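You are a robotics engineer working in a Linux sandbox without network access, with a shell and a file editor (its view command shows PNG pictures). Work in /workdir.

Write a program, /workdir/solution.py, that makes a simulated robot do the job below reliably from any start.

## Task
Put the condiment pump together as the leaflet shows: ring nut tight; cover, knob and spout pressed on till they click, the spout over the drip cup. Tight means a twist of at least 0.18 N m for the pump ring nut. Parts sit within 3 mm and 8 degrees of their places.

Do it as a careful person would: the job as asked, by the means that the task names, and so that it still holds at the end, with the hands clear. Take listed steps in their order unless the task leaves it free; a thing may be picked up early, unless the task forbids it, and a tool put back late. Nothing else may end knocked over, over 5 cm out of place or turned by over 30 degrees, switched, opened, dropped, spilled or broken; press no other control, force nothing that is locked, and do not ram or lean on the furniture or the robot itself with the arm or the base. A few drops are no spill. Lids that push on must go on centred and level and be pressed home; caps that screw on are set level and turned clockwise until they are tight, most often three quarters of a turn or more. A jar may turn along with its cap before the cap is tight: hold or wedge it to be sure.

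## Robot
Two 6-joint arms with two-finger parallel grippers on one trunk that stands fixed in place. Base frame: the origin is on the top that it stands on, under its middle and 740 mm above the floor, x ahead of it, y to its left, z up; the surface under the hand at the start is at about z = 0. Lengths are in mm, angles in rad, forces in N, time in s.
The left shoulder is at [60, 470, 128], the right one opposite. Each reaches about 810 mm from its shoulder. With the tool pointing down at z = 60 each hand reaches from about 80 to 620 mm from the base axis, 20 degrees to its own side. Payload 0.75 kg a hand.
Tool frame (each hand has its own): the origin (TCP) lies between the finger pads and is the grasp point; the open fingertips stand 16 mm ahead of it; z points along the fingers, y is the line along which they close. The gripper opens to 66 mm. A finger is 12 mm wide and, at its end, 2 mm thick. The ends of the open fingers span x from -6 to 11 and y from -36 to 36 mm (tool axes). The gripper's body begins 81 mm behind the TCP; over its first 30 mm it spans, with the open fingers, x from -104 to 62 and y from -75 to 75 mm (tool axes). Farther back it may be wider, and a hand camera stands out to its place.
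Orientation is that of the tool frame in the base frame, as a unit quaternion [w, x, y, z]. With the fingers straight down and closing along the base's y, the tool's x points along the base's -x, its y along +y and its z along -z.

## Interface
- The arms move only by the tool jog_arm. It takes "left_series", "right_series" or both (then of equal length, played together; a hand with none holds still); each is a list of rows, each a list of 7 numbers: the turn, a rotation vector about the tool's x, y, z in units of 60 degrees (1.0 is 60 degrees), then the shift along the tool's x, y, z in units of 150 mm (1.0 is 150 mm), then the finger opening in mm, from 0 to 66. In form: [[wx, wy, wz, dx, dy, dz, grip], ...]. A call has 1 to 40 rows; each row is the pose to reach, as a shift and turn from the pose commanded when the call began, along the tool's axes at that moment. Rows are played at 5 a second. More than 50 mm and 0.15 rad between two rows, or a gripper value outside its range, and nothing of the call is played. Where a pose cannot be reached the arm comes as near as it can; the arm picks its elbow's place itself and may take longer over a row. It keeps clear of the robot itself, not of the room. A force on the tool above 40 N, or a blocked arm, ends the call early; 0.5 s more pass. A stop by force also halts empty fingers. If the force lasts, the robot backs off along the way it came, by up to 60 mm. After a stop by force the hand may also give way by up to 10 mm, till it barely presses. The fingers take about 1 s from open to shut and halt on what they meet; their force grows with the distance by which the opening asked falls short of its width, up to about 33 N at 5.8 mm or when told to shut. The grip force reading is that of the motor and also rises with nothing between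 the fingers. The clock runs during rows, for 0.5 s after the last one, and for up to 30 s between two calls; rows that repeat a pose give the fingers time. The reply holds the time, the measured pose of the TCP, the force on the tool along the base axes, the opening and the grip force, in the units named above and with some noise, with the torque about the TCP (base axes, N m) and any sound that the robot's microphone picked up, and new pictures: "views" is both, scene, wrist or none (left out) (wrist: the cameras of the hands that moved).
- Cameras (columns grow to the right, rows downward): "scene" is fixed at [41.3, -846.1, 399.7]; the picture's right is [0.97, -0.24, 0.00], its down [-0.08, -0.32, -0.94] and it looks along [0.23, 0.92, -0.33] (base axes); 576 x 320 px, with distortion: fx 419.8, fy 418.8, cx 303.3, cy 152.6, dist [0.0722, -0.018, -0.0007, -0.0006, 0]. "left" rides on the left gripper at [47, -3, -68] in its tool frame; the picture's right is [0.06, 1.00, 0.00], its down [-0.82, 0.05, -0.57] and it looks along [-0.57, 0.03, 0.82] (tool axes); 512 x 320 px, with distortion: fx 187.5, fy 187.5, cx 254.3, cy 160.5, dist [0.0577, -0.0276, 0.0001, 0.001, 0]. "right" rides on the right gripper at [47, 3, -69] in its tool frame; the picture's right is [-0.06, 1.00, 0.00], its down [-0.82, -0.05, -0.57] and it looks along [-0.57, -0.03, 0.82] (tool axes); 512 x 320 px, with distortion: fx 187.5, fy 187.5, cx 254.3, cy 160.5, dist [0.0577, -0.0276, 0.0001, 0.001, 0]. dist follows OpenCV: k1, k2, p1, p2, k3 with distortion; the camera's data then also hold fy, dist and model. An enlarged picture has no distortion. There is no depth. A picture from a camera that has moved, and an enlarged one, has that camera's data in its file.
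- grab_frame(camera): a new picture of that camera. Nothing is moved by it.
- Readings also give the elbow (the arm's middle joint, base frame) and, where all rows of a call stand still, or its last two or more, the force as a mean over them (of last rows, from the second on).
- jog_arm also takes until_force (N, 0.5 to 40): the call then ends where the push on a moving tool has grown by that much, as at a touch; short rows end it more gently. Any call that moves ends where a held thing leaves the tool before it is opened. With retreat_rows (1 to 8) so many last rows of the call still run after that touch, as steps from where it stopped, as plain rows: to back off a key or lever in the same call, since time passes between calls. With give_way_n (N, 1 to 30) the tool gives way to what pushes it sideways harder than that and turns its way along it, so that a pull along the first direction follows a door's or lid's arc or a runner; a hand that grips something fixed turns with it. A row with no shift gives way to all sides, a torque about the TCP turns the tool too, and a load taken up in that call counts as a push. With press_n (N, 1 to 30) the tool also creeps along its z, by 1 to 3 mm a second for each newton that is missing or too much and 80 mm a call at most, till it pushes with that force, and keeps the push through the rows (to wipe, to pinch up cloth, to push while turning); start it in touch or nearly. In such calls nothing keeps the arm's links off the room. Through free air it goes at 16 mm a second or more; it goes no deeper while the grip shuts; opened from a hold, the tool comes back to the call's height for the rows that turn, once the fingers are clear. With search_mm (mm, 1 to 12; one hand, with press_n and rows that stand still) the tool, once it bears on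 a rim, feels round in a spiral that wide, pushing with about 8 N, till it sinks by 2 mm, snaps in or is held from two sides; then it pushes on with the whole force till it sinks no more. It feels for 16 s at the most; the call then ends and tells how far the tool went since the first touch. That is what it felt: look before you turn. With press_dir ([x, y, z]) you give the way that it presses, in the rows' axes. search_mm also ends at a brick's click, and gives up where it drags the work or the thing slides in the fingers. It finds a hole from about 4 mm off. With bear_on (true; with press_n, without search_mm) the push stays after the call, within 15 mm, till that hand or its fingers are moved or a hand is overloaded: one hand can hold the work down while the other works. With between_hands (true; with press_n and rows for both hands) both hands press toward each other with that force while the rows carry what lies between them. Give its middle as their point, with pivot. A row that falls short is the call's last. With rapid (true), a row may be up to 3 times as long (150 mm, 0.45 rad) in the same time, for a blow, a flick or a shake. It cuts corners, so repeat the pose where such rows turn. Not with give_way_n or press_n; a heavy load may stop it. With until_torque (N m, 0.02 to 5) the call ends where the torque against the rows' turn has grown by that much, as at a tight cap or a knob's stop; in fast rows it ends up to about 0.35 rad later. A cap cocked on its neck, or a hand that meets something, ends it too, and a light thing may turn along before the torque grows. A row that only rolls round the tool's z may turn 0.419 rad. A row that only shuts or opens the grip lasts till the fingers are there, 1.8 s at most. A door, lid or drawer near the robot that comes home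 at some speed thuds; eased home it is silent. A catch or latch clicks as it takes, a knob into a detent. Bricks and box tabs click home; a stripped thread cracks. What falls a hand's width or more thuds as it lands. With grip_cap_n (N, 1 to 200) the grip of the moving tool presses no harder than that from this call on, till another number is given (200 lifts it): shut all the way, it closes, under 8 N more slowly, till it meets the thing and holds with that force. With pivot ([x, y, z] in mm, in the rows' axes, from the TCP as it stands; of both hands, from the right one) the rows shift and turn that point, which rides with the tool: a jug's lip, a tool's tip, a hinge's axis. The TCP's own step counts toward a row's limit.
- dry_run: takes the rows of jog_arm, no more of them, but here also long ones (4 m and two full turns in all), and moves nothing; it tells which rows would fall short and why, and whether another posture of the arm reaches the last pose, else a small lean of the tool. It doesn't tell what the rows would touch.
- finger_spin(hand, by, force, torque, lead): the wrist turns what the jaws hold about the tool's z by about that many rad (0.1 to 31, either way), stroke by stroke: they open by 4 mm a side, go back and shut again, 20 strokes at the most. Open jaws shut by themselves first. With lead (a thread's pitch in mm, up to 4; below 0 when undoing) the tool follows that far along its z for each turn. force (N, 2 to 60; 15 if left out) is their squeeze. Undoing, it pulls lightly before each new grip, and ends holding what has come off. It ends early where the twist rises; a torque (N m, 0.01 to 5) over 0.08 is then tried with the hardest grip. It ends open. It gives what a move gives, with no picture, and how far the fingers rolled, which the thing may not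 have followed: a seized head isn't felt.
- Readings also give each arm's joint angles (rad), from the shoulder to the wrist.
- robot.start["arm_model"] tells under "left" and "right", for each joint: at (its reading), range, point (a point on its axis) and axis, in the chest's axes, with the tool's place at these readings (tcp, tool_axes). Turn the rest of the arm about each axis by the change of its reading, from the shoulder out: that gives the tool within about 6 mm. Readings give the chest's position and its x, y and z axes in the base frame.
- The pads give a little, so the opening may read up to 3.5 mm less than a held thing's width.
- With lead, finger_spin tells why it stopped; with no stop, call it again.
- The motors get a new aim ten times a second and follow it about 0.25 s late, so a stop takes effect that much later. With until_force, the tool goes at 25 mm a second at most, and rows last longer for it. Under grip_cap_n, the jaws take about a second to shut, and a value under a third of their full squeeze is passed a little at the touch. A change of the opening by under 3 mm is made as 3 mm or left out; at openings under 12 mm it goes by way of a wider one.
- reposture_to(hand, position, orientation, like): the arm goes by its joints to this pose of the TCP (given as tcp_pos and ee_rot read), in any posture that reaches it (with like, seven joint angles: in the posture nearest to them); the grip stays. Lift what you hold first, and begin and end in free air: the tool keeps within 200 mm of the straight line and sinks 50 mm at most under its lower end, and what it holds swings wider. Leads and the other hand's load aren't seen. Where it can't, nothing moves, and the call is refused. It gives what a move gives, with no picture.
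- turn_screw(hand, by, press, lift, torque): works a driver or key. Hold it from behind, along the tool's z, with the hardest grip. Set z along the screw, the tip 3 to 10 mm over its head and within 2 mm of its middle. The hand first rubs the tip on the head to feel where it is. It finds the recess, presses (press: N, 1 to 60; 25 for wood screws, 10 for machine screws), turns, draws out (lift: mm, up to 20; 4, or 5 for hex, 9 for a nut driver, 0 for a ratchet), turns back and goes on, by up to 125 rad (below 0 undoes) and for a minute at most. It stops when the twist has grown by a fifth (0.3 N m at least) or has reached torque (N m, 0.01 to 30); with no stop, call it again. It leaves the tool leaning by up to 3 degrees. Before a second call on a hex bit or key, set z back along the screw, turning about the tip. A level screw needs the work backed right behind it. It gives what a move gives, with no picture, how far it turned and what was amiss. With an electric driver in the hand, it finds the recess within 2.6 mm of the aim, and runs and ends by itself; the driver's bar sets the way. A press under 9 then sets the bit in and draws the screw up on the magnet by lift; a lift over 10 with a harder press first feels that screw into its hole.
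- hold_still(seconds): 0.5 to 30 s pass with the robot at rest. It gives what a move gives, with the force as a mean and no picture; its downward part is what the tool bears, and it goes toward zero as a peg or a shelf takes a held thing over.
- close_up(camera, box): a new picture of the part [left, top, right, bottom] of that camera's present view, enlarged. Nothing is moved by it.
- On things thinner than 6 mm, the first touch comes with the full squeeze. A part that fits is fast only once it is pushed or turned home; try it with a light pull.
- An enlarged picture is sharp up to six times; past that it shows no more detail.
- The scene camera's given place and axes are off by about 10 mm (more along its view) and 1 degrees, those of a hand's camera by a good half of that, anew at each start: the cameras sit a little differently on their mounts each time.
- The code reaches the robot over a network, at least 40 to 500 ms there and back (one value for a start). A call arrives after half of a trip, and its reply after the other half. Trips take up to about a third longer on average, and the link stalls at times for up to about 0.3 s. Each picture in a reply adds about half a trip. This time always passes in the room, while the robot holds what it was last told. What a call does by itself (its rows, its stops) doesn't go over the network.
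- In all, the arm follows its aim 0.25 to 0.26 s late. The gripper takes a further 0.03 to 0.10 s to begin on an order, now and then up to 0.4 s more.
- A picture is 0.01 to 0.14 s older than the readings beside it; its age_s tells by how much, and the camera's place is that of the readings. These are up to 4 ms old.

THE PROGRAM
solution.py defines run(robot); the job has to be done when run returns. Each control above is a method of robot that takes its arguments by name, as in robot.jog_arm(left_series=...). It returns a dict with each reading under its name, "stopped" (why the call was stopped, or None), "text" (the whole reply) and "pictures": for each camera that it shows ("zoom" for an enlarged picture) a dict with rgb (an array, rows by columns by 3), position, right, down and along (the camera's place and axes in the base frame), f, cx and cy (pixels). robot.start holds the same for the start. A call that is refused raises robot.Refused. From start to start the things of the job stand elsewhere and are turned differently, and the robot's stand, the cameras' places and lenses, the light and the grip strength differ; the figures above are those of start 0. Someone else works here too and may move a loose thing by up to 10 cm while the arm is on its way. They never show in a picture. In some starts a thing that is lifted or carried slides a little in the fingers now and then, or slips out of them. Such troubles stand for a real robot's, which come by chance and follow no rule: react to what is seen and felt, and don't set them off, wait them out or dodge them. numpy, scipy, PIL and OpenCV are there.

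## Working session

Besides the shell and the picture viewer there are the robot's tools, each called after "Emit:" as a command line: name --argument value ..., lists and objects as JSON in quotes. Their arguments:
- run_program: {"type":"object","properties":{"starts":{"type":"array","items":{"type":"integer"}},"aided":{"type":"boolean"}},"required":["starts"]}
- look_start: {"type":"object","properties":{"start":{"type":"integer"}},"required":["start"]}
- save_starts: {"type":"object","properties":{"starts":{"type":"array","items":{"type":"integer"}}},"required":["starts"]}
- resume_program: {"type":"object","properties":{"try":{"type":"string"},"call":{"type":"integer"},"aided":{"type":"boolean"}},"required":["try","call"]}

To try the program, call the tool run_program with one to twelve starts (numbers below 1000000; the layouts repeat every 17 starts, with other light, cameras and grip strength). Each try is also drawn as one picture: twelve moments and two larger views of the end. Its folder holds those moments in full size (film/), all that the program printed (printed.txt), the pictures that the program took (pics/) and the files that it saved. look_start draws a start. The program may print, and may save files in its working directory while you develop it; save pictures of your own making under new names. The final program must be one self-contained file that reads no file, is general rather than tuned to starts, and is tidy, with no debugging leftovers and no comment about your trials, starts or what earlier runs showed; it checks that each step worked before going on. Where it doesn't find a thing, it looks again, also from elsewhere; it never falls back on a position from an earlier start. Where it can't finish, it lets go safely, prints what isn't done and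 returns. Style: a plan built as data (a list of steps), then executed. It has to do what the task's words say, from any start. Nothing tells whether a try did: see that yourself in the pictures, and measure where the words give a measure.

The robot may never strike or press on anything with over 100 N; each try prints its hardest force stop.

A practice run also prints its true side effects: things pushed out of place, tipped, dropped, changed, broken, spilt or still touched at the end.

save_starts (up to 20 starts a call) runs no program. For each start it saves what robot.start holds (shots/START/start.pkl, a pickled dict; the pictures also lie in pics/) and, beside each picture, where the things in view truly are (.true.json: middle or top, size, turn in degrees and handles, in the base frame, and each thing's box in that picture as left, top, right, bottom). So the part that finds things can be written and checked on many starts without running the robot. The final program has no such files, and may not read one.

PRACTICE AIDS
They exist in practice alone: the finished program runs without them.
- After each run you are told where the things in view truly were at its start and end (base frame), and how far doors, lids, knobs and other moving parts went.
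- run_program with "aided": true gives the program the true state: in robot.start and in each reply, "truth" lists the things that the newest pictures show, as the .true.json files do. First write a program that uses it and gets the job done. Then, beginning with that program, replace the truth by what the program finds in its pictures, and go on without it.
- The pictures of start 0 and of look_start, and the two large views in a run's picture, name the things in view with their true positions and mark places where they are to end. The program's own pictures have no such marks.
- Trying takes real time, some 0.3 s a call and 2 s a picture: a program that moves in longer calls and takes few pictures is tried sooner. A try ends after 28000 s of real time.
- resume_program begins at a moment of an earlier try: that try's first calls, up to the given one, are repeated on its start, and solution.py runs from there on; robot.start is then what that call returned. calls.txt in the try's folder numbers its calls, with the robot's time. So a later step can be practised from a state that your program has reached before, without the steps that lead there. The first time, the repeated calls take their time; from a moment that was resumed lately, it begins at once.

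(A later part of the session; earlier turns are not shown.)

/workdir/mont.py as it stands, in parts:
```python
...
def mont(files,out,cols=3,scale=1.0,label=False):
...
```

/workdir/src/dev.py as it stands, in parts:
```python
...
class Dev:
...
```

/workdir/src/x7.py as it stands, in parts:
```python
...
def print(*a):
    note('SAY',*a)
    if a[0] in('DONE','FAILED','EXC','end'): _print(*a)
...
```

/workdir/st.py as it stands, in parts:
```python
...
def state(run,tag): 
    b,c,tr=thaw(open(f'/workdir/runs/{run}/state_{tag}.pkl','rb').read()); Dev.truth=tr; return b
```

```bash
cd /workdir; for s in 1 2 5 7 10 16; do echo "== $s"; grep -E "SOUND|SWING|STEP (tight|collar|cover|barrel)" runs/040_start$s/log.txt | sed 's/  */ /g; s/SOUND \[.heard: //; s/.\]$//' | cut -c1-60 | tr '\n' ';'; echo; done; sed -n '/STEP tight/,/RECOVERED/p' runs/040_start2/log.txt | grep -v "  match" | sed 's/  */ /g; s/\[ /[/g' | cut -c1-150 | tail -42
```

```text
== 1
[123] STEP cover;[292] snap;[298] STEP barrel;[690] STEP tight;[690] SWING right 0.00;[876] STEP collar;[990] snap;[1135] snap;
== 2
[138] STEP cover;[198] snap;[204] STEP barrel;[479] STEP tight;[479] SWING left 18.00;[510] pop;[518] SWING left 18.00;[635] snap;[692] STEP collar;[807] snap;[967] snap;[1006] pop;[1080] snap;
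== 5
[143] STEP cover;[202] snap;[208] STEP barrel;[311] thud;[483] STEP tight;[483] SWING right 24.00;[683] STEP collar;[796] snap;[942] snap;
== 7
[134] STEP cover;[186] snap;[192] STEP barrel;[458] STEP tight;[458] SWING left 0.00;[637] STEP collar;[746] snap;[747] pop;[853] snap;
== 10
[136] STEP cover;[182] snap;[188] STEP barrel;[290] thud;[458] STEP tight;[458] SWING left 24.00;[523] pop;[531] SWING left 24.00;[604] snap;[683] STEP collar;[796] snap, pop;[958] snap;[1003] pop;
== 16
[130] STEP cover;[180] snap;[186] STEP barrel;[287] thud;[452] STEP tight;[452] SWING left 0.00;[645] STEP collar;[747] snap;[891] snap;
[479] STEP tight
[479] SWING left 18.00
[480] grip r 66.00 -> 66.10 0.00
[482] travel r [281. -119. 294.] q [1.01 -1.67 1.67 -0.01 0.78 0.08] err [5. -3. 5. -5. -4. 2.]
[484] grip l 63.50 -> 65.70 0.00
[487] travel l [363. 11. 173.] q [-1.09 -0.75 0.65 0.25 1.53 -1.2 ] err [1. 6. -16. -0. 12. 4.]
[490] REL cover,nut,plunger nut [-0.54 -0.22 8.96 0.08 -0.18 0. ] [135.0, 160.0] 0 age 0
[491] line l to [362.4 11.8 159.4] err [-0.08 -0.58 -1.72] rot [0.16 -0.14 -0.02] F [5.3 -10.1 2.8] gap 65.70 Tz 0.07
[492] grip l 0.00 -> 49.00 28.00
[493] push l [-0. -0. -12.] tcp [362.32 11.62 157.15] F [1.37 3.25 14.56] T [0.09 -0.34 -0.09] lag [-15. 53. 31. -27. 11. -12.]
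[494] line l to [362.4 11.7 157.2] err [0.27 0.82 -0.9 ] rot [1.03 0.82 -1.01] F [4.1 -3.1 8.6] gap 49.00 Tz -0.02
[495] line l to [362.8 12.5 156.3] err [0.07 0.49 -0.41] rot [0.48 0.06 -0.17] F [4.8 -7. 9.3] gap 49.00 Tz 0.01
[496] line l to [363.1 12.7 155.8] err [0.4 0.2 -0.55] rot [-0.75 0.11 -0.08] F [8.5 -13.3 15. ] gap 48.60 Tz -0.01
[497] line l to [363.5 12.8 155.3] err [0.08 0.26 -0.72] rot [-0.89 0.32 0.67] F [9. -14.5 15.3] gap 48.60 Tz -0.07
[498] line l to [363.5 13. 154.6] err [0.33 0.09 -0.59] rot [-1.28 1.2 0.4 ] F [4.9 -9.4 13.3] gap 48.30 Tz 0.01
[499] line l to [363.7 13.3 154. ] err [0.13 -0.61 -1. ] rot [-0.82 1.88 1.15] F [-2.6 -0.6 8.9] gap 48.30 Tz 0.05
[500] push l [0. 0. 0.] tcp [363.81 12.77 153.18] F [-2.94 2.93 0. ] T [-0.06 -0.2 0.05] lag [0. 14. 4. -3. 1. -1.]
[501] grip l 63.50 -> 63.50 0.00
[507] REL cover,nut,plunger nut [-0.51 -0.14 7.97 0.08 -0.15 -0.01] [134.0, 159.0] 0 age 0
[508] grip l 0.00 -> 48.60 28.00
[509] push l [-0. -0. -12.] tcp [361.5 11.73 158.35] F [7.43 -8.81 21.48] T [0.68 -0.2 0.01] lag [-12. 54. 31. -31. 9. -16.]
[510] SOUND ['heard: pop']
[510] line l to [361.6 12.1 158.4] err [-0.81 0.64 -0.31] rot [0.9 1.14 -0.31] F [6.9 -10.1 17.5] gap 48.60 Tz 0.06
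[511] push l [-0. -0. -16.] tcp [360.85 12.92 157.51] F [3.43 -2.56 20.36] T [0.57 -0.51 -0.06] lag [-7. 59. 39. -26. 17. -15.]
[512] push l [-0. -0. -20.] tcp [360.81 13.26 156.64] F [8.34 -10. 25.14] T [0.59 -0.28 -0.03] lag [-9. 69. 42. -24. 24. -5.]
[513] push l [-0. -0. -24.] tcp [357.96 14.35 149.77] F [8.49 -11.33 25.54] T [0.41 -0.19 -0.04] lag [-7. 71. 40. -16. 26. -8.]
[514] push l [-0. -0. -28.] tcp [351.92 15.79 134.64] F [3.96 -5.34 20.96] T [-0.21 -0.35 -0.05] lag [-2. 69. 37. -13. 29. -4.]
[514] SAY nut: the cover has come off
[514] WHERE stroke < screw_tight < carry_out
[515] push l [0. 0. 0.] tcp [352.31 15.59 134.83] F [5.16 -8.14 5.11] T [0.3 0.29 0. ] lag [0. 12. 9. -0. -5. -1.]
[516] grip l 63.50 -> 63.80 0.00
[517] line l to [349.3 15.1 149.9] err [0.94 -0.48 -1.84] rot [0.09 -0.15 -0.05] F [6.7 -11.3 2.9] gap 63.80 Tz -0.01
[518] line l to [346.3 18.5 177.5] err [-0.34 0.37 -2.66] rot [-0.01 0.11 -0.15] F [2.4 -4.3 0.3] gap 63.80 Tz 0.00
[518] RECOVERED [None, None] est-truth [1.27 3.06 0.51] truth [362.0, 9.0, 146.0] tilt 0 yaw -35.0 est tilt 0.2 yaw 260.9 age 0
```

```bash
cd /workdir; cat > rng.sh <<'E'
#!/bin/bash
# rng.sh RUN FROM TO [cols] [all]: log lines of calls FROM..TO
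awk -v a=$2 -v b=$3 '{n=substr($1,2)+0} n>=a && n<=b' /workdir/runs/$1/log.txt | ( [ -z "$5" ] && grep -v "  match" || cat ) | sed 's/  */ /g; s/\[ /[/g; s/ \]/]/g' | cut -c1-${4:-150}
E
chmod +x rng.sh; ./rng.sh 040_start7 740 750; echo; ./rng.sh 040_start10 518 527; echo;  ./rng.sh 040_start10 600 606; echo; ./rng.sh 040_start10 792 799; echo; ./rng.sh 040_start2 632 636
```

```text
[741] REL knob,plunger knob [0.17 -0.22 2.54 -0.09 0.47 0.02] [189.0, 217.0] 1 age 0
[742] line r to [326.3 90.5 215.6] err [-0.13 2.38 2.54] rot [0.23 -0.61 0.15] F [5.4 7.4 5.2] gap 38.00 Tz -0.02
[744] REL knob,plunger knob [-0.17 -0.76 2.54 -0.55 0.32 -0.28] [189.0, 217.0] 1 age 0
[745] push r [-0. -0. -8.] tcp [325.04 89.41 217.99] F [5.09 9.36 17.82] T [0.12 0.27 0.06] lag [-8. 40. 41. -17. 7. -6.]
[746] SOUND ['heard: snap']
[746] push r [-0. -0. -12.] tcp [322.67 88.45 217.05] F [6.56 16.14 22.03] T [0.27 0.33 0.05] lag [-15. 51. 46. -23. 24. -8.]
[747] SOUND ['heard: pop']
[747] push r [0. 0. 0.] tcp [321.56 88.56 217.15] F [4.54 8.05 3.61] T [-0.3 0.13 0.09] lag [-1. 4. 18. 7. -9. -7.]
[748] grip r 49.80 -> 50.00 0.00
[749] line r to [321.5 79.4 229.] err [0.04 0.61 -2.1] rot [0.05 0.03 0.14] F [4.9 8.2 3.3] gap 50.00 Tz -0.01
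[750] line r to [321. 62. 250.9] err [-0.32 0.96 -1.41] rot [-0.21 0.04 -0.14] F [6.9 11.8 5.3] gap 50.00 Tz 0.05

[518] line l to [400.7 20. 157.4] err [-0.64 3.31 0.44] rot [0.89 1.3 -1.24] F [5. -3.2 10.3] gap 48.60 Tz 0.04
[519] line l to [400.4 23.2 157.9] err [-0.26 1.8 0.34] rot [0.25 0.29 -0.08] F [5.8 -7.3 10.7] gap 48.60 Tz 0.04
[520] line l to [400.5 24.8 158.2] err [0.33 0.04 -0.72] rot [-0.83 0.26 0.77] F [3.1 -5.3 7.5] gap 48.60 Tz -0.02
[521] line l to [400.9 24.7 157.5] err [0.22 -0.62 -1.34] rot [-1.38 0.47 0.81] F [12.4 -17.8 14.8] gap 48.30 Tz -0.05
[522] line l to [401. 24.1 156.2] err [0.71 -0.82 -1.08] rot [-1.82 1.44 0.6] F [6.3 -12. 11.8] gap 48.30 Tz 0.11
[523] SOUND ['heard: pop']
[523] line l to [401.5 23.6 155.1] err [0.63 -0.38 -1.28] rot [-1.14 2.68 1.13] F [6. -12.9 13.8] gap 48.60 Tz 0.08
[524] push l [-0. -0. -16.] tcp [401.65 23. 152.66] F [4.06 -10.49 22.74] T [0.04 0.4 0.04] lag [17. 66. 30. 38. 25. 8.]
[525] push l [-0. -0. -20.] tcp [402.93 25.49 143.82] F [4.72 -11.27 19.95] T [-0.2 -0.02 0.08] lag [18. 61. 35. 22. 24. -1.]
[526] push l [-0. -0. -24.] tcp [403.19 26.12 140.8] F [4.28 -10.72 25.65] T [-0.05 0.09 0.07] lag [17. 78. 42. 27. 30. 7.]
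[527] push l [-0. -0. -28.] tcp [404.82 27.68 134.3] F [7.89 -13.56 28.7] T [0.15 0.25 0.12] lag [10. 78. 50. 24. 32. 7.]
[527] SAY nut: the cover has come off
[527] WHERE stroke < screw_tight < carry_out

[600] line l to [399.5 24.4 151.7] err [0.52 -0.14 -0.52] rot [-0.53 0.11 0.7] F [9.1 -13.2 14.6] gap 48.30 Tz -0.06
[601] line l to [400.2 24. 151.2] err [0.13 -0.36 -0.48] rot [-1.25 0.72 0.68] F [6.8 -10.4 14.7] gap 48.30 Tz 0.03
[602] line l to [400.2 23.5 150.7] err [0.46 0.1 -1.] rot [-1.16 1.66 1.09] F [3.9 -7.8 14.] gap 48.30 Tz 0.01
[603] line l to [400.6 23.7 149.7] err [0.19 -0.19 -0.75] rot [-1.23 1.42 0.55] F [4.2 -8.2 15.] gap 48.30 Tz 0.07
[604] SOUND ['heard: snap']
[604] line l to [400.6 23.6 149.] err [0.52 -0.88 -1.46] rot [-0.82 1.55 0.58] F [8.6 -15.3 17.9] gap 48.60 Tz -0.05
[605] line l to [401. 22.9 147.5] err [-0.14 -0.45 -0.72] rot [-0.72 1.68 0.61] F [-4.7 1.4 8.7] gap 49.00 Tz 0.07
[606] line l to [400.8 22.6 146.8] err [-0.16 -0.24 -0.36] rot [-0.25 1.51 0.52] F [-6.1 5.3 9.1] gap 49.00 Tz 0.02

[792] line r to [398.8 14.8 212.4] err [-0.7 1.37 1.8] rot [-0.15 0.59 0.14] F [1.2 2.5 1.] gap 38.10 Tz -0.06
[794] REL knob,plunger knob [-0.37 -1.46 2.71 -0.65 0.28 -0.2] [189.0, 217.0] 1 age 0
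[795] push r [-0. -0. -8.] tcp [398.24 13.68 213.56] F [-2.44 -1.02 12.65] T [0.49 -0.05 -0.05] lag [-10. 37. 30. -15. 11. -6.]
[796] SOUND ['heard: snap, pop']
[796] push r [-0. -0. -12.] tcp [395.8 12.22 212.98] F [3.25 7.48 18.73] T [0.55 0.21 -0.04] lag [-16. 47. 40. -28. 21. -11.]
[797] push r [0. 0. 0.] tcp [395.22 12.89 214.2] F [3.02 3.89 1.05] T [-0.15 0.27 0.07] lag [-3. 2. 7. 6. -2. -13.]
[798] grip r 49.80 -> 50.00 0.00
[799] line r to [394.5 4. 226.4] err [-0.4 0.25 1.76] rot [-0.01 0.19 0.04] F [4.4 3.1 1.3] gap 50.00 Tz 0.02

[633] REL cover,nut,plunger nut [-0.24 0.29 2.21 0.11 -0.11 0.01] [129.0, 154.0] 0 age 0
[634] grip l 0.00 -> 48.60 27.90
[635] SOUND ['heard: snap']
[635] push l [-0. -0. -12.] tcp [361.44 12.28 151.18] F [2.51 0.68 14.93] T [0.12 -0.49 -0.04] lag [-11. 50. 33. -32. 9. -7.]
[636] line l to [361.5 12.3 151.2] err [0.17 0.36 -0.3] rot [0.82 1.4 -0.29] F [9.5 -13.2 17.7] gap 48.30 Tz 0.08
```

```bash
cd /workdir; cat st.py; python - <<'E'
import sys
from st import *
import st
for run,tags in (('040_start7',('collar','knob','cup','spout')),('040_start10',('tight','collar','knob','cup')),('040_start2',('nut','tight','spout'))):
    for tag in tags:
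        try:
            b,calls,tr=state(run,tag)
        except Exception as e: print(e); continue
        print(run,tag,calls,{k:tr['cover'][k] for k in tr['cover'] if k not in('box','name')} if tag=='collar' else [tr['cover'].get(k) for k in('centre','foot_top_z','tilt','yaw','call')],tr['jar']['yaw'])
E
tail -5 runs/040_start7/printed.txt; ls runs/040_start7
```

```text
"""offline: load a saved bench"""
from on import *
def state(run,tag): 
    b,c,tr=thaw(open(f'/workdir/runs/{run}/state_{tag}.pkl','rb').read()); Dev.truth=tr; return b
cannot unpack non-iterable Bench object
cannot unpack non-iterable Bench object
cannot unpack non-iterable Bench object
cannot unpack non-iterable Bench object
cannot unpack non-iterable Bench object
cannot unpack non-iterable Bench object
cannot unpack non-iterable Bench object
cannot unpack non-iterable Bench object
cannot unpack non-iterable Bench object
cannot unpack non-iterable Bench object
cannot unpack non-iterable Bench object
DONE
end 864 1174
calls.txt
film
film.png
log.txt
moves.pkl
ov
pics
printed.txt
solution.py
state_ball.pkl
state_barrel.pkl
state_collar.pkl
state_cover.pkl
state_cup.pkl
state_knob.pkl
state_nut.pkl
state_plunger.pkl
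state_spout.pkl
state_spring.pkl
state_survey.pkl
state_tight.pkl
states.txt
```

```bash
cd /workdir; python - <<'E'
from st import *
for run,tags in (('040_start7',('collar','knob','cup','spout')),('040_start10',('tight','collar','knob','cup')),('040_start2',('nut','tight','spout'))):
    for tag in tags:
        b=state(run,tag); tr=Dev.truth
        print(run,tag,{k:tr['cover'][k] for k in tr['cover'] if k not in('box','name')} if tag=='nut' else [tr['cover'].get(k) for k in('centre','foot_top_z','tilt','yaw','call')],tr['jar']['yaw'])
E
sed -n '740,750p;850,856p' runs/040_start7/calls.txt | cut -c1-200
```

```text
040_start7 collar [[322.0, 95.0, 120.0], [104.0, 136.0], 0, -73.0, 686] -72.0
040_start7 knob [[322.0, 93.0, 120.0], [104.0, 136.0], 0, -73.0, 752] -72.0
040_start7 cup [[322.0, 93.0, 120.0], [104.0, 136.0], 0, -73.0, 798] -72.0
040_start7 spout [[322.0, 93.0, 120.0], [104.0, 136.0], 0, -73.0, 859] -72.0
040_start10 tight [[399.0, 21.0, 120.0], [104.0, 136.0], 0, -78.0, 683] -76.0
040_start10 collar [[399.0, 21.0, 120.0], [104.0, 136.0], 0, -78.0, 739] -76.0
040_start10 knob [[398.0, 20.0, 121.0], [105.0, 137.0], 0, -78.0, 802] -76.0
040_start10 cup [[398.0, 20.0, 121.0], [105.0, 137.0], 0, -78.0, 865] -76.0
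040_start2 nut {'centre': [362.0, 8.0, 120.0], 'size': [116.0, 116.0, 32.0], 'yaw': -99.0, 'tilt': 0, 'foot_top_z': [104.0, 136.0], 'call': 479} -99.0
040_start2 tight [[361.0, 11.0, 120.0], [104.0, 136.0], 0, -104.0, 692] -99.0
040_start2 spout [[361.0, 11.0, 120.0], [104.0, 136.0], 0, -105.0, 1086] -99.0
740 1475.6 s close_up
741 1475.9 s close_up
742 1477.9 s jog_arm
743 1478.1 s close_up
744 1478.3 s close_up
745 1481.1 s jog_arm
746 1483.3 s jog_arm
747 1486.4 s jog_arm
748 1487.9 s jog_arm
749 1489.9 s jog_arm
750 1492.2 s jog_arm
850 1708.5 s jog_arm
851 1708.7 s close_up
852 1709.0 s close_up
853 1712.0 s jog_arm
854 1714.8 s jog_arm
855 1716.3 s jog_arm
856 1719.0 s jog_arm
```

```bash
cd /workdir; ./rng.sh 040_start2 964 973 150 all; echo; ./rng.sh 040_start10 962 964 150 all; echo; ./rng.sh 040_start1 160 174; echo;  ./rng.sh 040_start1 284 292
```

```text
[964] line r to [316.4 21.9 141.9] err [0.32 3.22 1.56] rot [-0.76 -0.24 -0.07] F [-0.6 -4.1 -4.1] gap 17.90 Tz 0.08
[965] match 714 l cover q 0.80 n 131 tw [0.04 0. 0.01 -0.03 -0.04 -0.] chi 0.46 t 0.05
[965] match 715 l spout q 0.78 n 94 tw [0.23 0.08 0.03 0.02 0.06 0.05] chi 0.85 t 0.02
[966] match 716 r cover q 0.74 n 62 tw [-0.01 0.07 -0.1 -0. 0.01 0.] chi 0.41 t 0.04
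[966] match 717 r spout q 0.65 n 111 tw [0.06 0.08 0.04 0.03 -0.08 -0.07] chi 0.88 t 0.02
[966] REL cover,spout spout [0.41 -3.35 1.73 -0.72 0.17 0.32] [117.0, 176.0] 1 age 0
[967] SOUND ['heard: snap']
[967] push r [-0. -0. -8.] tcp [317.44 25.42 142.02] F [2.82 2.34 15.06] T [-0.29 -0.16 -0.08] lag [10. 33. 34. 30. 3. 4.]
[968] push r [0. 0. 0.] tcp [317.33 25.62 142.13] F [-1.88 -5.56 -4.16] T [-0.17 0.18 -0.08] lag [-1. 0. 19. 2. -9. 6.]
[969] grip r 25.70 -> 25.80 0.10
[970] line r to [312.8 26.2 156.5] err [-0.79 -0.25 0.07] rot [0.05 0. -0.36] F [-3.6 -7.2 -3.3] gap 25.80 Tz 0.05
[971] line r to [302.7 27.2 185.] err [-0.12 0. 3.88] rot [-0.27 -0.07 -0.09] F [-5. -12.9 -5.1] gap 25.80 Tz 0.04
[972] match 718 l cover q 0.81 n 137 tw [0.01 -0. -0.02 -0.02 -0.05 0.] chi 0.48 t 0.05
[972] match 719 l spout q 0.74 n 227 tw [0.21 -3.97 -0.46 0.49 0.09 2.04] chi 3.87 t 0.12
[973] match 720 r cover q 0.74 n 92 tw [-0.04 -0.14 -0.21 0.01 -0.01 0.01] chi 0.51 t 0.05
[973] match 721 r spout q 0.74 n 139 tw [0.04 0.23 -0.52 -0.15 -0.1 -0.96] chi 2.89 t 0.08
[973] REL cover,spout spout [0.17 -3.51 -0.72 0.34 -0.01 1.32] [116.0, 175.0] 0 age 0
[973] SAY spout: the spout is not on its seat
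[973] WHERE confirm < press_on < carry_out

[962] line l to [352.8 11.8 198.2] err [-0.03 1.56 4.94] rot [0.28 -0.02 -0.09] F [-6.5 11.9 -7.5] gap 25.50 Tz -0.03
[963] match 682 r cover q 0.82 n 176 tw [0.2 -0.15 0.21 0.02 -0.03 0.02] chi 0.88 t 0.05
[963] match 683 r spout q 0.75 n 272 tw [1.92 2.19 0.01 0.53 -0.62 0.33] chi 2.84 t 0.15
[964] match 684 l cover q 0.74 n 98 tw [-0.4 -0.01 0.18 -0.01 0.03 -0.] chi 0.79 t 0.04
[964] match 685 l spout q 0.38 n 146 tw [0.32 0.18 -0.09 -0.44 0.03 -0.14] chi 1.89 t 0.02
[964] REL cover,spout spout [1.8 2.05 -0.04 0.52 -0.61 0.29] [117.0, 176.0] 0 age 0
[964] SAY spout: the spout is not on its seat
[964] WHERE confirm < press_on < carry_out

[160] line l to [366.2 -75.7 147.7] err [-1.35 -0.76 0.03] rot [-0.08 0.08 -0.22] F [-3.2 7.8 -3.5] gap 37.40 Tz 0.05
[161] line l to [366.2 -75.7 147.7] err [-0.56 -1.31 -0.68] rot [0.04 -0.22 -0.08] F [-2.7 9.5 -5.5] gap 37.40 Tz -0.11
[162] line l to [366.2 -75.7 147.7] err [-0.16 -1.49 -1.32] rot [0.2 -0.11 -0.12] F [-0.1 -0.1 -2.8] gap 37.40 Tz 0.00
[163] line l to [366.2 -75.7 147.7] err [-0.38 -0.38 -3.34] rot [0.36 -0.32 -0.01] F [-1.4 2.5 -5.] gap 37.40 Tz -0.09
[164] line l to [366.2 -75.7 147.7] err [0.31 0.57 -6.8] rot [0.22 -0.51 0.29] F [3.8 -9. -1.7] gap 37.40 Tz -0.03
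[165] line l to [366.2 -75.7 147.7] err [-1.19 -1.08 -2.54] rot [0.22 -0.16 0.21] F [-2.9 6.2 -5.6] gap 37.40 Tz -0.08
[166] line l to [366.2 -75.7 147.7] err [0.82 -0.16 -2.48] rot [0.01 -0.09 0.14] F [5. -12.6 0.6] gap 37.40 Tz 0.09
[167] line l to [366.2 -75.7 137.7] err [0.2 0.39 -0.57] rot [0.34 -0.05 -0.07] F [-3.1 7. -4.7] gap 37.40 Tz -0.07
[169] REL cover,jar cover [-0.95 0.15 1.21 -0.41 -0.06 0.28] [105.0, 138.0] 0 age 0
[170] push l [-0. -0. -8.] tcp [365.9 -74.99 136.94] F [-0.41 4.59 9.88] T [0.22 -0.31 -0.03] lag [-7. 28. 27. -33. 2. -14.]
[171] push l [-0. -0. -12.] tcp [365.8 -74.13 136.07] F [5.34 -5.4 14.61] T [-0.05 -0.5 -0.08] lag [-11. 37. 32. -45. 19. -6.]
[172] push l [-0. -0. -16.] tcp [364.3 -73.19 133.26] F [10.25 -16.1 21.08] T [0.57 -0.56 0.08] lag [-12. 44. 39. -49. 25. -12.]
[173] push l [-0. -0. -20.] tcp [364.54 -72.36 133.78] F [12.26 -18.8 27.06] T [1.03 -0.92 0.02] lag [-14. 53. 54. -54. 31. -44.]
[174] STOPPED jog_arm stopped in row 4 (left hand): the force on the tool passed its limit at 40 N (the readings are from after the stop); the command
[174] STOPTEXT ["left joints allow a turn about the tool's z of: [0.524, -5.411]", 'stops so far: 1, the hardest at 40 N', 'stopped in row 4 (left han
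[174] SAY cover: the left arm was stopped: stopped in row 4 (left hand): the force on the tool passed its limit at 40 N (the readings are from after t
[174] WHERE command < command < push < press < press_on < carry_out

[284] line l to [372.2 -67.8 143.6] err [0.57 0.05 -1.61] rot [-0.04 -0.08 0.15] F [8.1 -12.9 0.6] gap 37.60 Tz -0.04
[285] line l to [372.2 -67.8 133.6] err [0.58 0.35 -1.14] rot [-0.04 -0.01 -0.13] F [-0.4 1.3 -4.7] gap 37.60 Tz 0.01
[287] REL cover,jar cover [0.13 0.19 0.86 -0.32 -0.1 0.07] [105.0, 138.0] 0 age 0
[288] push l [-0. -0. -8.] tcp [371.85 -66.47 132.5] F [6.44 -10.98 12.02] T [0. 0.43 0.01] lag [4. 46. 15. 16. 18. 4.]
[289] push l [-0. -0. -12.] tcp [371.39 -65.92 132.52] F [11.8 -21.13 16.93] T [-0.08 0.76 -0.09] lag [8. 61. 9. 19. 43. 12.]
[290] push l [-0. -0. -16.] tcp [370.87 -65.6 132.71] F [4. -9.12 16.78] T [-0.62 0.62 0.18] lag [9. 60. 38. 25. 33. 40.]
[291] push l [-0. -0. -20.] tcp [370.36 -64.89 132.3] F [4.41 -11.05 19.66] T [-0.6 0.66 0.24] lag [8. 68. 45. 29. 39. 37.]
[292] SOUND ['heard: snap']
[292] push l [-0. -0. -24.] tcp [369.84 -63.19 131.9] F [6.19 -13.73 23.66] T [-0.82 0.67 0.28] lag [7. 81. 45. 31. 49. 44.]
```

```bash
cd /workdir; for s in 0 1 9; do echo == $s; grep -E "(EXAMINE|FOUND) (ball|spring)" runs/040_start$s/log.txt | sed 's/  */ /g; s/\[ /[/g' | cut -c1-110; done; grep -E "match.* (ball|blue)" runs/040_start0/log.txt | sed 's/  */ /g; s/\[ /[/g' | awk '{n=substr($1,2)+0} n>50 && n<255' | cut -c1-120 | tail -16; grep -E "EXAMINE ball|FOUND ball" runs/040_start{2,5,7,10,16}/log.txt | sed 's/  */ /g; s/\[ /[/g' | cut -c10-110
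```

```text
== 0
[79] EXAMINE spring 0.31 False est-truth [122.59 -255.24 -4.15] truth [372.0, 428.0, 32.0] tilt 0 yaw 150.0 es
[82] EXAMINE spring 0.71 True est-truth [-10.55 -0.13 -0.16] truth [372.0, 428.0, 32.0] tilt 0 yaw 150.0 est t
[91] EXAMINE ball 0.52 False est-truth [330.01 240.71 -0. ] truth [146.0, 372.0, 7.0] tilt 0 yaw 72.0 est tilt
[96] EXAMINE ball 0.31 False est-truth [216.01 -303.29 -0. ] truth [146.0, 372.0, 7.0] tilt 0 yaw 72.0 est til
[99] EXAMINE ball 0.09 False est-truth [1.01 -130.29 -0. ] truth [146.0, 372.0, 7.0] tilt 0 yaw 72.0 est tilt 
[102] EXAMINE ball 0.70 True est-truth [-3.15 -4.25 -13.29] truth [146.0, 372.0, 7.0] tilt 0 yaw 72.0 est tilt
[131] FOUND ball est-truth [-2.22 -3.34 -13.46] truth [146.0, 372.0, 7.0] tilt 0 yaw 72.0 est tilt 0.0 yaw 90.
[131] FOUND spring est-truth [-10.05 3.04 -0.11] truth [372.0, 428.0, 32.0] tilt 0 yaw 150.0 est tilt 0.1 yaw 
== 1
[77] EXAMINE spring 0.70 True est-truth [2.17 -2.95 0.39] truth [408.0, 247.0, 32.0] tilt 0 yaw 83.0 est tilt 
[88] EXAMINE ball 0.31 False est-truth [356.19 -19.8 -0. ] truth [137.0, 137.0, 7.0] tilt 0 yaw -12.0 est tilt
[91] EXAMINE ball 0.19 False est-truth [278.19 269.2 -0. ] truth [137.0, 137.0, 7.0] tilt 0 yaw -12.0 est tilt
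[94] EXAMINE ball 0.66 True est-truth [264.7 116.22 8. ] truth [137.0, 137.0, 7.0] tilt 0 yaw -12.0 est tilt 0
[123] FOUND ball est-truth [265.17 117.12 7.91] truth [137.0, 137.0, 7.0] tilt 0 yaw -12.0 est tilt 0.0 yaw 90
[123] FOUND spring est-truth [2.45 -1.86 0.4 ] truth [408.0, 247.0, 32.0] tilt 0 yaw 83.0 est tilt 0.1 yaw 90.
[412] EXAMINE ball 0.26 False est-truth [342.97 271.56 -0. ] truth [137.0, 137.0, 7.0] tilt 0 yaw -12.0 est ti
[415] EXAMINE ball 0.31 False est-truth [345.97 -21.44 -0. ] truth [137.0, 137.0, 7.0] tilt 0 yaw -12.0 est ti
[420] EXAMINE ball 0.00 False est-truth [356.97 48.56 4. ] truth [137.0, 137.0, 7.0] tilt 0 yaw -12.0 est tilt
[423] EXAMINE ball 0.29 False est-truth [357.97 -15.44 -0. ] truth [137.0, 137.0, 7.0] tilt 0 yaw -12.0 est ti
[425] EXAMINE ball 0.24 False est-truth [330.97 271.56 -0. ] truth [137.0, 137.0, 7.0] tilt 0 yaw -12.0 est ti
[428] EXAMINE ball 0.28 False est-truth [359.97 36.56 -0. ] truth [137.0, 137.0, 7.0] tilt 0 yaw -12.0 est til
[432] EXAMINE ball 0.33 False est-truth [353.57 -9.53 4. ] truth [137.0, 137.0, 7.0] tilt 0 yaw -12.0 est tilt
[437] EXAMINE ball 0.22 False est-truth [113.57 270.47 -0. ] truth [137.0, 137.0, 7.0] tilt 0 yaw -12.0 est ti
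[440] EXAMINE ball 0.83 True est-truth [3.69 -2.39 0.12] truth [137.0, 137.0, 7.0] tilt 0 yaw -12.0 est tilt 0
== 9
[78] EXAMINE spring 0.75 True est-truth [-1.4 11.14 0.36] truth [371.0, 188.0, 32.0] tilt 0 yaw 22.0 est tilt 
[89] EXAMINE ball 0.42 False est-truth [347.26 9.68 4. ] truth [144.0, 177.0, 7.0] tilt 0 yaw 59.0 est tilt 0.
[92] EXAMINE ball 0.17 False est-truth [248.26 244.68 -0. ] truth [144.0, 177.0, 7.0] tilt 0 yaw 59.0 est tilt
[95] EXAMINE ball 0.66 True est-truth [217.85 31.97 8.46] truth [144.0, 177.0, 7.0] tilt 0 yaw 59.0 est tilt 0
[124] FOUND ball est-truth [215.29 28.7 8.81] truth [144.0, 177.0, 7.0] tilt 0 yaw 59.0 est tilt 0.0 yaw 90.0 
[124] FOUND spring est-truth [-3.77 7.31 0.38] truth [371.0, 188.0, 32.0] tilt 0 yaw 22.0 est tilt 0.1 yaw 90.
[313] EXAMINE spring 0.24 False est-truth [111.45 81.28 -116.15] truth [362.0, -25.0, 144.0] tilt 180 yaw 85.0
[316] EXAMINE spring 0.56 False est-truth [123.34 181.28 -130.46] truth [362.0, -25.0, 144.0] tilt 180 yaw 85.
[321] EXAMINE spring 0.46 False est-truth [123.34 180.28 -130.46] truth [362.0, -25.0, 144.0] tilt 180 yaw 85.
[326] EXAMINE spring 0.46 False est-truth [111.34 157.28 -130.46] truth [362.0, -25.0, 144.0] tilt 180 yaw 85.
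[329] EXAMINE spring 0.43 False est-truth [123.34 172.28 -130.46] truth [362.0, -25.0, 144.0] tilt 180 yaw 85.
[332] EXAMINE spring 0.44 False est-truth [111.34 159.28 -130.46] truth [362.0, -25.0, 144.0] tilt 180 yaw 85.
[335] EXAMINE spring 0.38 False est-truth [126.34 174.28 -134.46] truth [362.0, -25.0, 144.0] tilt 180 yaw 85.
[337] EXAMINE spring 0.35 False est-truth [120.45 54.28 -134.46] truth [362.0, -25.0, 144.0] tilt 180 yaw 85.0
[344] EXAMINE spring 0.27 False est-truth [-8.03 376.52 -130.46] truth [362.0, -25.0, 144.0] tilt 180 yaw 85.0
[347] EXAMINE spring 0.40 False est-truth [-176.03 183.52 -130.46] truth [362.0, -25.0, 144.0] tilt 180 yaw 85
[350] EXAMINE spring 0.41 False est-truth [-178.03 194.52 -130.46] truth [362.0, -25.0, 144.0] tilt 180 yaw 85
[354] EXAMINE spring 0.35 False est-truth [-177.03 421.52 -130.46] truth [362.0, -25.0, 144.0] tilt 180 yaw 85
[358] EXAMINE spring 0.61 False est-truth [-51.03 607.52 -134.46] truth [362.0, -25.0, 144.0] tilt 180 yaw 85.
[362] EXAMINE spring 0.51 False est-truth [-350.03 9.52 -134.46] truth [362.0, -25.0, 144.0] tilt 180 yaw 85.0
[367] EXAMINE spring 0.45 False est-truth [127. -75.6 -134.46] truth [362.0, -25.0, 144.0] tilt 180 yaw 85.0 e
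[370] EXAMINE spring 0.64 True est-truth [-48.47 627.85 -130.39] truth [362.0, -25.0, 144.0] tilt 180 yaw 85.0
[378] EXAMINE spring 0.51 False est-truth [-103.47 779.85 -134.46] truth [362.0, -25.0, 144.0] tilt 180 yaw 85
[381] EXAMINE spring 0.66 True est-truth [-92.92 828.34 -132.45] truth [362.0, -25.0, 144.0] tilt 180 yaw 85.0
[390] EXAMINE spring 0.75 True est-truth [-97.03 732.16 -129.77] truth [362.0, -25.0, 144.0] tilt 180 yaw 85.0
[398] EXAMINE spring 0.61 False est-truth [-80.36 677.96 -134.46] truth [362.0, -25.0, 144.0] tilt 180 yaw 85.
[401] EXAMINE spring 0.65 True est-truth [-72.81 705.22 -134.2 ] truth [362.0, -25.0, 144.0] tilt 180 yaw 85.0
[409] EXAMINE spring 0.59 False est-truth [-73.81 671.22 -134.46] truth [362.0, -25.0, 144.0] tilt 180 yaw 85.
[412] EXAMINE spring 0.70 True est-truth [-91.24 708.44 -138.81] truth [362.0, -25.0, 144.0] tilt 180 yaw 85.0
[421] EXAMINE spring 0.60 False est-truth [-79.33 670.6 -134.46] truth [362.0, -25.0, 144.0] tilt 180 yaw 85.0
[424] EXAMINE spring 0.65 True est-truth [-73.81 697.93 -134.69] truth [362.0, -25.0, 144.0] tilt 180 yaw 85.0
[432] EXAMINE spring 0.55 False est-truth [-77.81 684.93 -134.46] truth [362.0, -25.0, 144.0] tilt 180 yaw 85.
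[435] EXAMINE spring 0.65 True est-truth [-69.12 709.51 -136.72] truth [362.0, -25.0, 144.0] tilt 180 yaw 85.0
[444] EXAMINE spring 0.60 False est-truth [-55.12 657.51 -134.46] truth [362.0, -25.0, 144.0] tilt 180 yaw 85.
[447] EXAMINE spring 0.68 True est-truth [-92.21 709.73 -132.82] truth [362.0, -25.0, 144.0] tilt 180 yaw 85.0
[455] EXAMINE spring 0.60 False est-truth [-80.94 671.54 -134.46] truth [362.0, -25.0, 144.0] tilt 180 yaw 85.
[458] EXAMINE spring 0.73 True est-truth [-104.78 691.86 -123.86] truth [362.0, -25.0, 144.0] tilt 180 yaw 85.
[466] EXAMINE spring 0.59 False est-truth [-84.78 681.86 -134.46] truth [362.0, -25.0, 144.0] tilt 180 yaw 85.
[469] EXAMINE spring 0.65 True est-truth [-80.28 689.07 -133.1 ] truth [362.0, -25.0, 144.0] tilt 180 yaw 85.0
[477] EXAMINE spring 0.56 False est-truth [-81.28 682.07 -134.46] truth [362.0, -25.0, 144.0] tilt 180 yaw 85.
[480] EXAMINE spring 0.64 True est-truth [-72.11 690.15 -135.28] truth [362.0, -25.0, 144.0] tilt 180 yaw 85.0
[488] EXAMINE spring 0.54 False est-truth [-79.11 683.15 -134.46] truth [362.0, -25.0, 144.0] tilt 180 yaw 85.
[491] EXAMINE spring 0.64 True est-truth [-70.8 691.27 -133.23] truth [362.0, -25.0, 144.0] tilt 180 yaw 85.0 
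[499] EXAMINE spring 0.56 False est-truth [-77.8 684.27 -134.46] truth [362.0, -25.0, 144.0] tilt 180 yaw 85.0
[502] EXAMINE spring 0.64 True est-truth [-69.06 692.35 -136.9 ] truth [362.0, -25.0, 144.0] tilt 180 yaw 85.0
[511] EXAMINE spring 0.58 False est-truth [-73.06 667.35 -134.46] truth [362.0, -25.0, 144.0] tilt 180 yaw 85.
[514] EXAMINE spring 0.65 True est-truth [-93.08 687.48 -129. ] truth [362.0, -25.0, 144.0] tilt 180 yaw 85.0 
[522] EXAMINE spring 0.55 False est-truth [-85.08 680.48 -134.46] truth [362.0, -25.0, 144.0] tilt 180 yaw 85.
[525] EXAMINE spring 0.64 True est-truth [-77.17 689.12 -135.41] truth [362.0, -25.0, 144.0] tilt 180 yaw 85.0
[534] EXAMINE spring 0.53 False est-truth [-81.17 664.12 -134.46] truth [362.0, -25.0, 144.0] tilt 180 yaw 85.
[537] EXAMINE spring 0.62 False est-truth [-72.17 689.12 -134.46] truth [362.0, -25.0, 144.0] tilt 180 yaw 85.
[540] EXAMINE spring 0.54 False est-truth [-102.17 807.12 -134.46] truth [362.0, -25.0, 144.0] tilt 180 yaw 85
[543] EXAMINE spring 0.66 True est-truth [-78.05 832.02 -134.76] truth [362.0, -25.0, 144.0] tilt 180 yaw 85.0
[552] EXAMINE spring 0.61 False est-truth [-88.05 762.02 -134.46] truth [362.0, -25.0, 144.0] tilt 180 yaw 85.
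[555] EXAMINE spring 0.62 True est-truth [-81.65 928.02 -140.67] truth [362.0, -25.0, 144.0] tilt 180 yaw 85.0
[99] match 116 l ball q 0.13 n 29 tw [10.57 -0.52 2.13 -0. -0.07 0.09] chi 3.28 t 0.16
[101] match 117 l ball q 0.72 n 40 tw [0.57 -1.28 -6.06 -0.03 -0.01 0. ] chi 1.55 t 0.11
[101] match 118 l ball q 0.44 n 38 tw [2.63 1.99 2.5 0.02 -0.02 0. ] chi 1.19 t 0.06
[101] match 119 l ball q 0.37 n 29 tw [2.2 -11.76 0.76 -0.1 -0.04 -0.21] chi 3.65 t 0.04
[102] match 120 l ball q 0.72 n 40 tw [1.75 -2.7 -9.9 -0.05 -0.02 0. ] chi 2.62 t 0.14
[102] match 121 l ball q 0.52 n 40 tw [-10.26 -6.77 1.84 -0.04 0.07 -0.12] chi 3.83 t 0.09
[102] match 122 l ball q 0.77 n 40 tw [-6.05 4.87 -13.94 0.03 0.06 0.03] chi 4.16 t 0.04
[102] match 123 l ball q 0.77 n 40 tw [-6.05 4.87 -13.94 0.03 0.06 0.03] chi 4.16 t 0.05
[247] match 313 l ball q 0.74 n 40 tw [-6.25 2.93 3.22 0.02 0.09 -0.03] chi 6.35 t 0.09
[247] match 314 l blue tray q 0.56 n 18 tw [2.11 0.2 0.41 -0. -0.09 -0.27] chi 3.41 t 0.06
[250] match 315 l ball q 0.77 n 40 tw [0.33 0.87 1.12 0. -0.02 -0.01] chi 1.68 t 0.11
[250] match 316 l blue tray q 0.64 n 19 tw [0.65 0.11 0.23 -0. 0.04 0.04] chi 1.51 t 0.09
[252] match 317 l ball q 0.80 n 40 tw [-0.99 0.08 0.16 -0.01 0.02 -0. ] chi 2.11 t 0.18
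[252] match 318 l blue tray q 0.49 n 20 tw [0.25 0.01 0.03 0.03 0.08 -0.15] chi 1.06 t 0.16
[254] match 319 l ball q 0.78 n 40 tw [0.63 0.25 0.18 -0. -0.02 -0. ] chi 1.54 t 0.16
[254] match 320 l blue tray q 0.67 n 19 tw [0.38 0.04 0.13 0.01 0.06 -0.05] chi 1.22 t 0.11
start2/log.txt:[88] EXAMINE ball 0.27 False est-truth [356.81 -129.03 -0. ] truth [138.0, 314.0, 7.0]
start2/log.txt:[93] EXAMINE ball 0.54 False est-truth [245.81 -29.03 4. ] truth [138.0, 314.0, 7.0] t
start2/log.txt:[96] EXAMINE ball 0.35 False est-truth [242.81 -36.03 4. ] truth [138.0, 314.0, 7.0] t
start2/log.txt:[101] EXAMINE ball 0.69 True est-truth [2.4 3.14 0.81] truth [138.0, 314.0, 7.0] tilt 
start2/log.txt:[138] FOUND ball est-truth [0.48 1.74 1.19] truth [138.0, 314.0, 7.0] tilt 0 yaw -171.
start5/log.txt:[107] EXAMINE ball 0.32 False est-truth [264.74 -285.93 -4. ] truth [234.0, 441.0, 11.
start5/log.txt:[110] EXAMINE ball 0.21 False est-truth [150.74 27.07 -4. ] truth [234.0, 441.0, 11.0]
start5/log.txt:[113] EXAMINE ball 0.97 True est-truth [3.68 4.7 -1.05] truth [234.0, 441.0, 11.0] til
start5/log.txt:[143] FOUND ball est-truth [3.86 2.93 -0.88] truth [234.0, 441.0, 11.0] tilt 0 yaw -10
start7/log.txt:[92] EXAMINE ball 0.99 True est-truth [0.66 3.02 -0.81] truth [229.0, 471.0, 11.0] til
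start7/log.txt:[134] FOUND ball est-truth [0.86 1.79 -0.73] truth [229.0, 471.0, 11.0] tilt 0 yaw 104
start10/log.txt:[92] EXAMINE ball 0.51 False est-truth [274.99 192.91 -8. ] truth [175.0, 177.0, 19.0
start10/log.txt:[95] EXAMINE ball 0.61 False est-truth [271.99 192.91 -8. ] truth [175.0, 177.0, 19.0
start10/log.txt:[98] EXAMINE ball 0.88 True est-truth [3.24 2.43 -1.17] truth [175.0, 177.0, 19.0] ti
start10/log.txt:[136] FOUND ball est-truth [2.16 1.59 -1.09] truth [175.0, 177.0, 19.0] tilt 47 yaw -
start16/log.txt:[90] EXAMINE ball 0.34 False est-truth [357.15 -182.52 -0. ] truth [135.0, 356.0, 7.0
start16/log.txt:[93] EXAMINE ball 0.00 False est-truth [327.15 43.48 4. ] truth [135.0, 356.0, 7.0] t
start16/log.txt:[102] EXAMINE ball 0.73 True est-truth [2.04 2.5 -0.99] truth [135.0, 356.0, 7.0] til
start16/log.txt:[130] FOUND ball est-truth [1.27 2.36 -1.08] truth [135.0, 356.0, 7.0] tilt 0 yaw -98
```

```bash
cd /workdir; sed -n '/^class Match/,$p' src/p2_vision.py | head -120
```

```text
class Match:
    """A thing's pose as a picture shows it: a twist from the expected pose, and what backs it."""
    twist: np.ndarray
    information: np.ndarray
    pull: np.ndarray
    quality: float
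    merit: float


def edge_slopes(picture, view, points, tangents):
    """Pixels and normals of an outline, and how far a twist of the thing shifts each edge point."""
    seen = moved(view, points)
    pixels, normals = picture.normals(seen, tangents @ view[:3, :3].T)
    depth = np.maximum(seen[:, 2:], 1)
    slope = np.c_[normals, -(normals * seen[:, :2] / depth).sum(1)] * picture.focal[0] / depth @ view[:3, :3]
    return pixels, normals, np.c_[slope, np.cross(points, slope)]


def refine(picture, view, points, tangents, covariance, twist, gates):
    """Pull an outline onto the nearest edges, within ever narrower gates."""
    stiffness = inv(covariance)
    for gate in gates:
        pixels, normals, slopes = edge_slopes(picture, view @ twisted(twist), points, tangents)
        offsets, weights = picture.nearest_edges(pixels, normals, gate)
        information = slopes.T @ (slopes * weights[:, None]) / gate ** 2
        pull = slopes.T @ (weights * offsets) / gate ** 2
        step = np.linalg.solve(information + stiffness, pull - stiffness @ twist)
        pull = pull + information @ twist
        twist = twist_of(twisted(twist) @ twisted(step))
    quality = weights.mean()
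    return Match(twist, information, pull, quality, quality - 0.004 * twist @ stiffness @ twist)


def likely_twists(picture, view, points, tangents, covariance, width):
    """The few best places of an outline that may lie width pixels off, by a random search."""
    random = np.random.default_rng(0)
    few = slice(None, None, len(points) // 90 + 1)
    points, tangents = points[few], tangents[few] @ view[:3, :3].T
    root = np.linalg.cholesky(covariance)
    best, scale, count = np.zeros((1, 6)), 1.3, 2500
    while True:
        draws = np.vstack([best, best[random.integers(len(best), size=count)] + scale * random.normal(size=(count, 6))])
        draws[len(draws) // 2] = best[0]
        twists = draws @ root.T
        placed = points @ Rotation.from_rotvec(twists[:, 3:]).as_matrix().transpose(0, 2, 1) + twists[:, None, :3]
        slack = int(2 ** np.clip(np.round(np.log2(width * scale / 4)), 0, 4))
        merit = picture.support(moved(view, placed), tangents, slack) - 0.003 * (draws ** 2).sum(1)
        best = draws[np.argsort(-merit)[:40]]
        scale, count = scale * 0.45, 1200
        if width * scale < 2:
            return best[[0, 2, 6, 15, 35]] @ root.T


def match(picture, view, visible, covariance):
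    """Find a thing near its expected pose view; visible gives its outline for a pose."""
    points, tangents = visible(view)
    if len(points) < 12:
        return None
    slopes = edge_slopes(picture, view, points, tangents)[2]
    width = np.sqrt(((slopes @ covariance) * slopes).sum(1).mean())
    starts = [np.zeros(6)]
    if width > 2:
        starts += list(likely_twists(picture, view, points, tangents, covariance, width))
    narrowings = [(3, 2, 1.5, 1.2), (6, 5, 4, 3, 2, 1.5, 1.2)][:1 + (width > 4)]
    best = max((refine(picture, view, points, tangents, covariance, *trial) for trial in product(starts, narrowings)),
               key=lambda found: found.merit)
    points, tangents = visible(view @ twisted(best.twist))
    if len(points) < 12:
        return None
    return refine(picture, view, points, tangents, covariance, best.twist, (1.5, 1.2, 1.2, 1.2))
```

```bash
cd /workdir; rm -f v/a.png; python - <<'E'
import glob,mont,re
fs=[]
def last(run,call):
    L=[l for l in open(f'runs/{run}/log.txt') if l.startswith(f'[{call}]') and 'match' in l and ' ball q' in l]
    n=int(L[-1].split()[2]); return glob.glob(f'runs/{run}/ov/{n:04d}_*')[0]
for run,call in (('040_start0',102),('040_start0',247),('040_start0',254),('040_start1',94),('040_start9',95),('040_start1',440),('040_start10',95),('040_start10',98),('040_start2',101)):
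    fs.append(last(run,call))
mont.mont(fs,'v/a.png',3)
E
```

```text
(no output)
```

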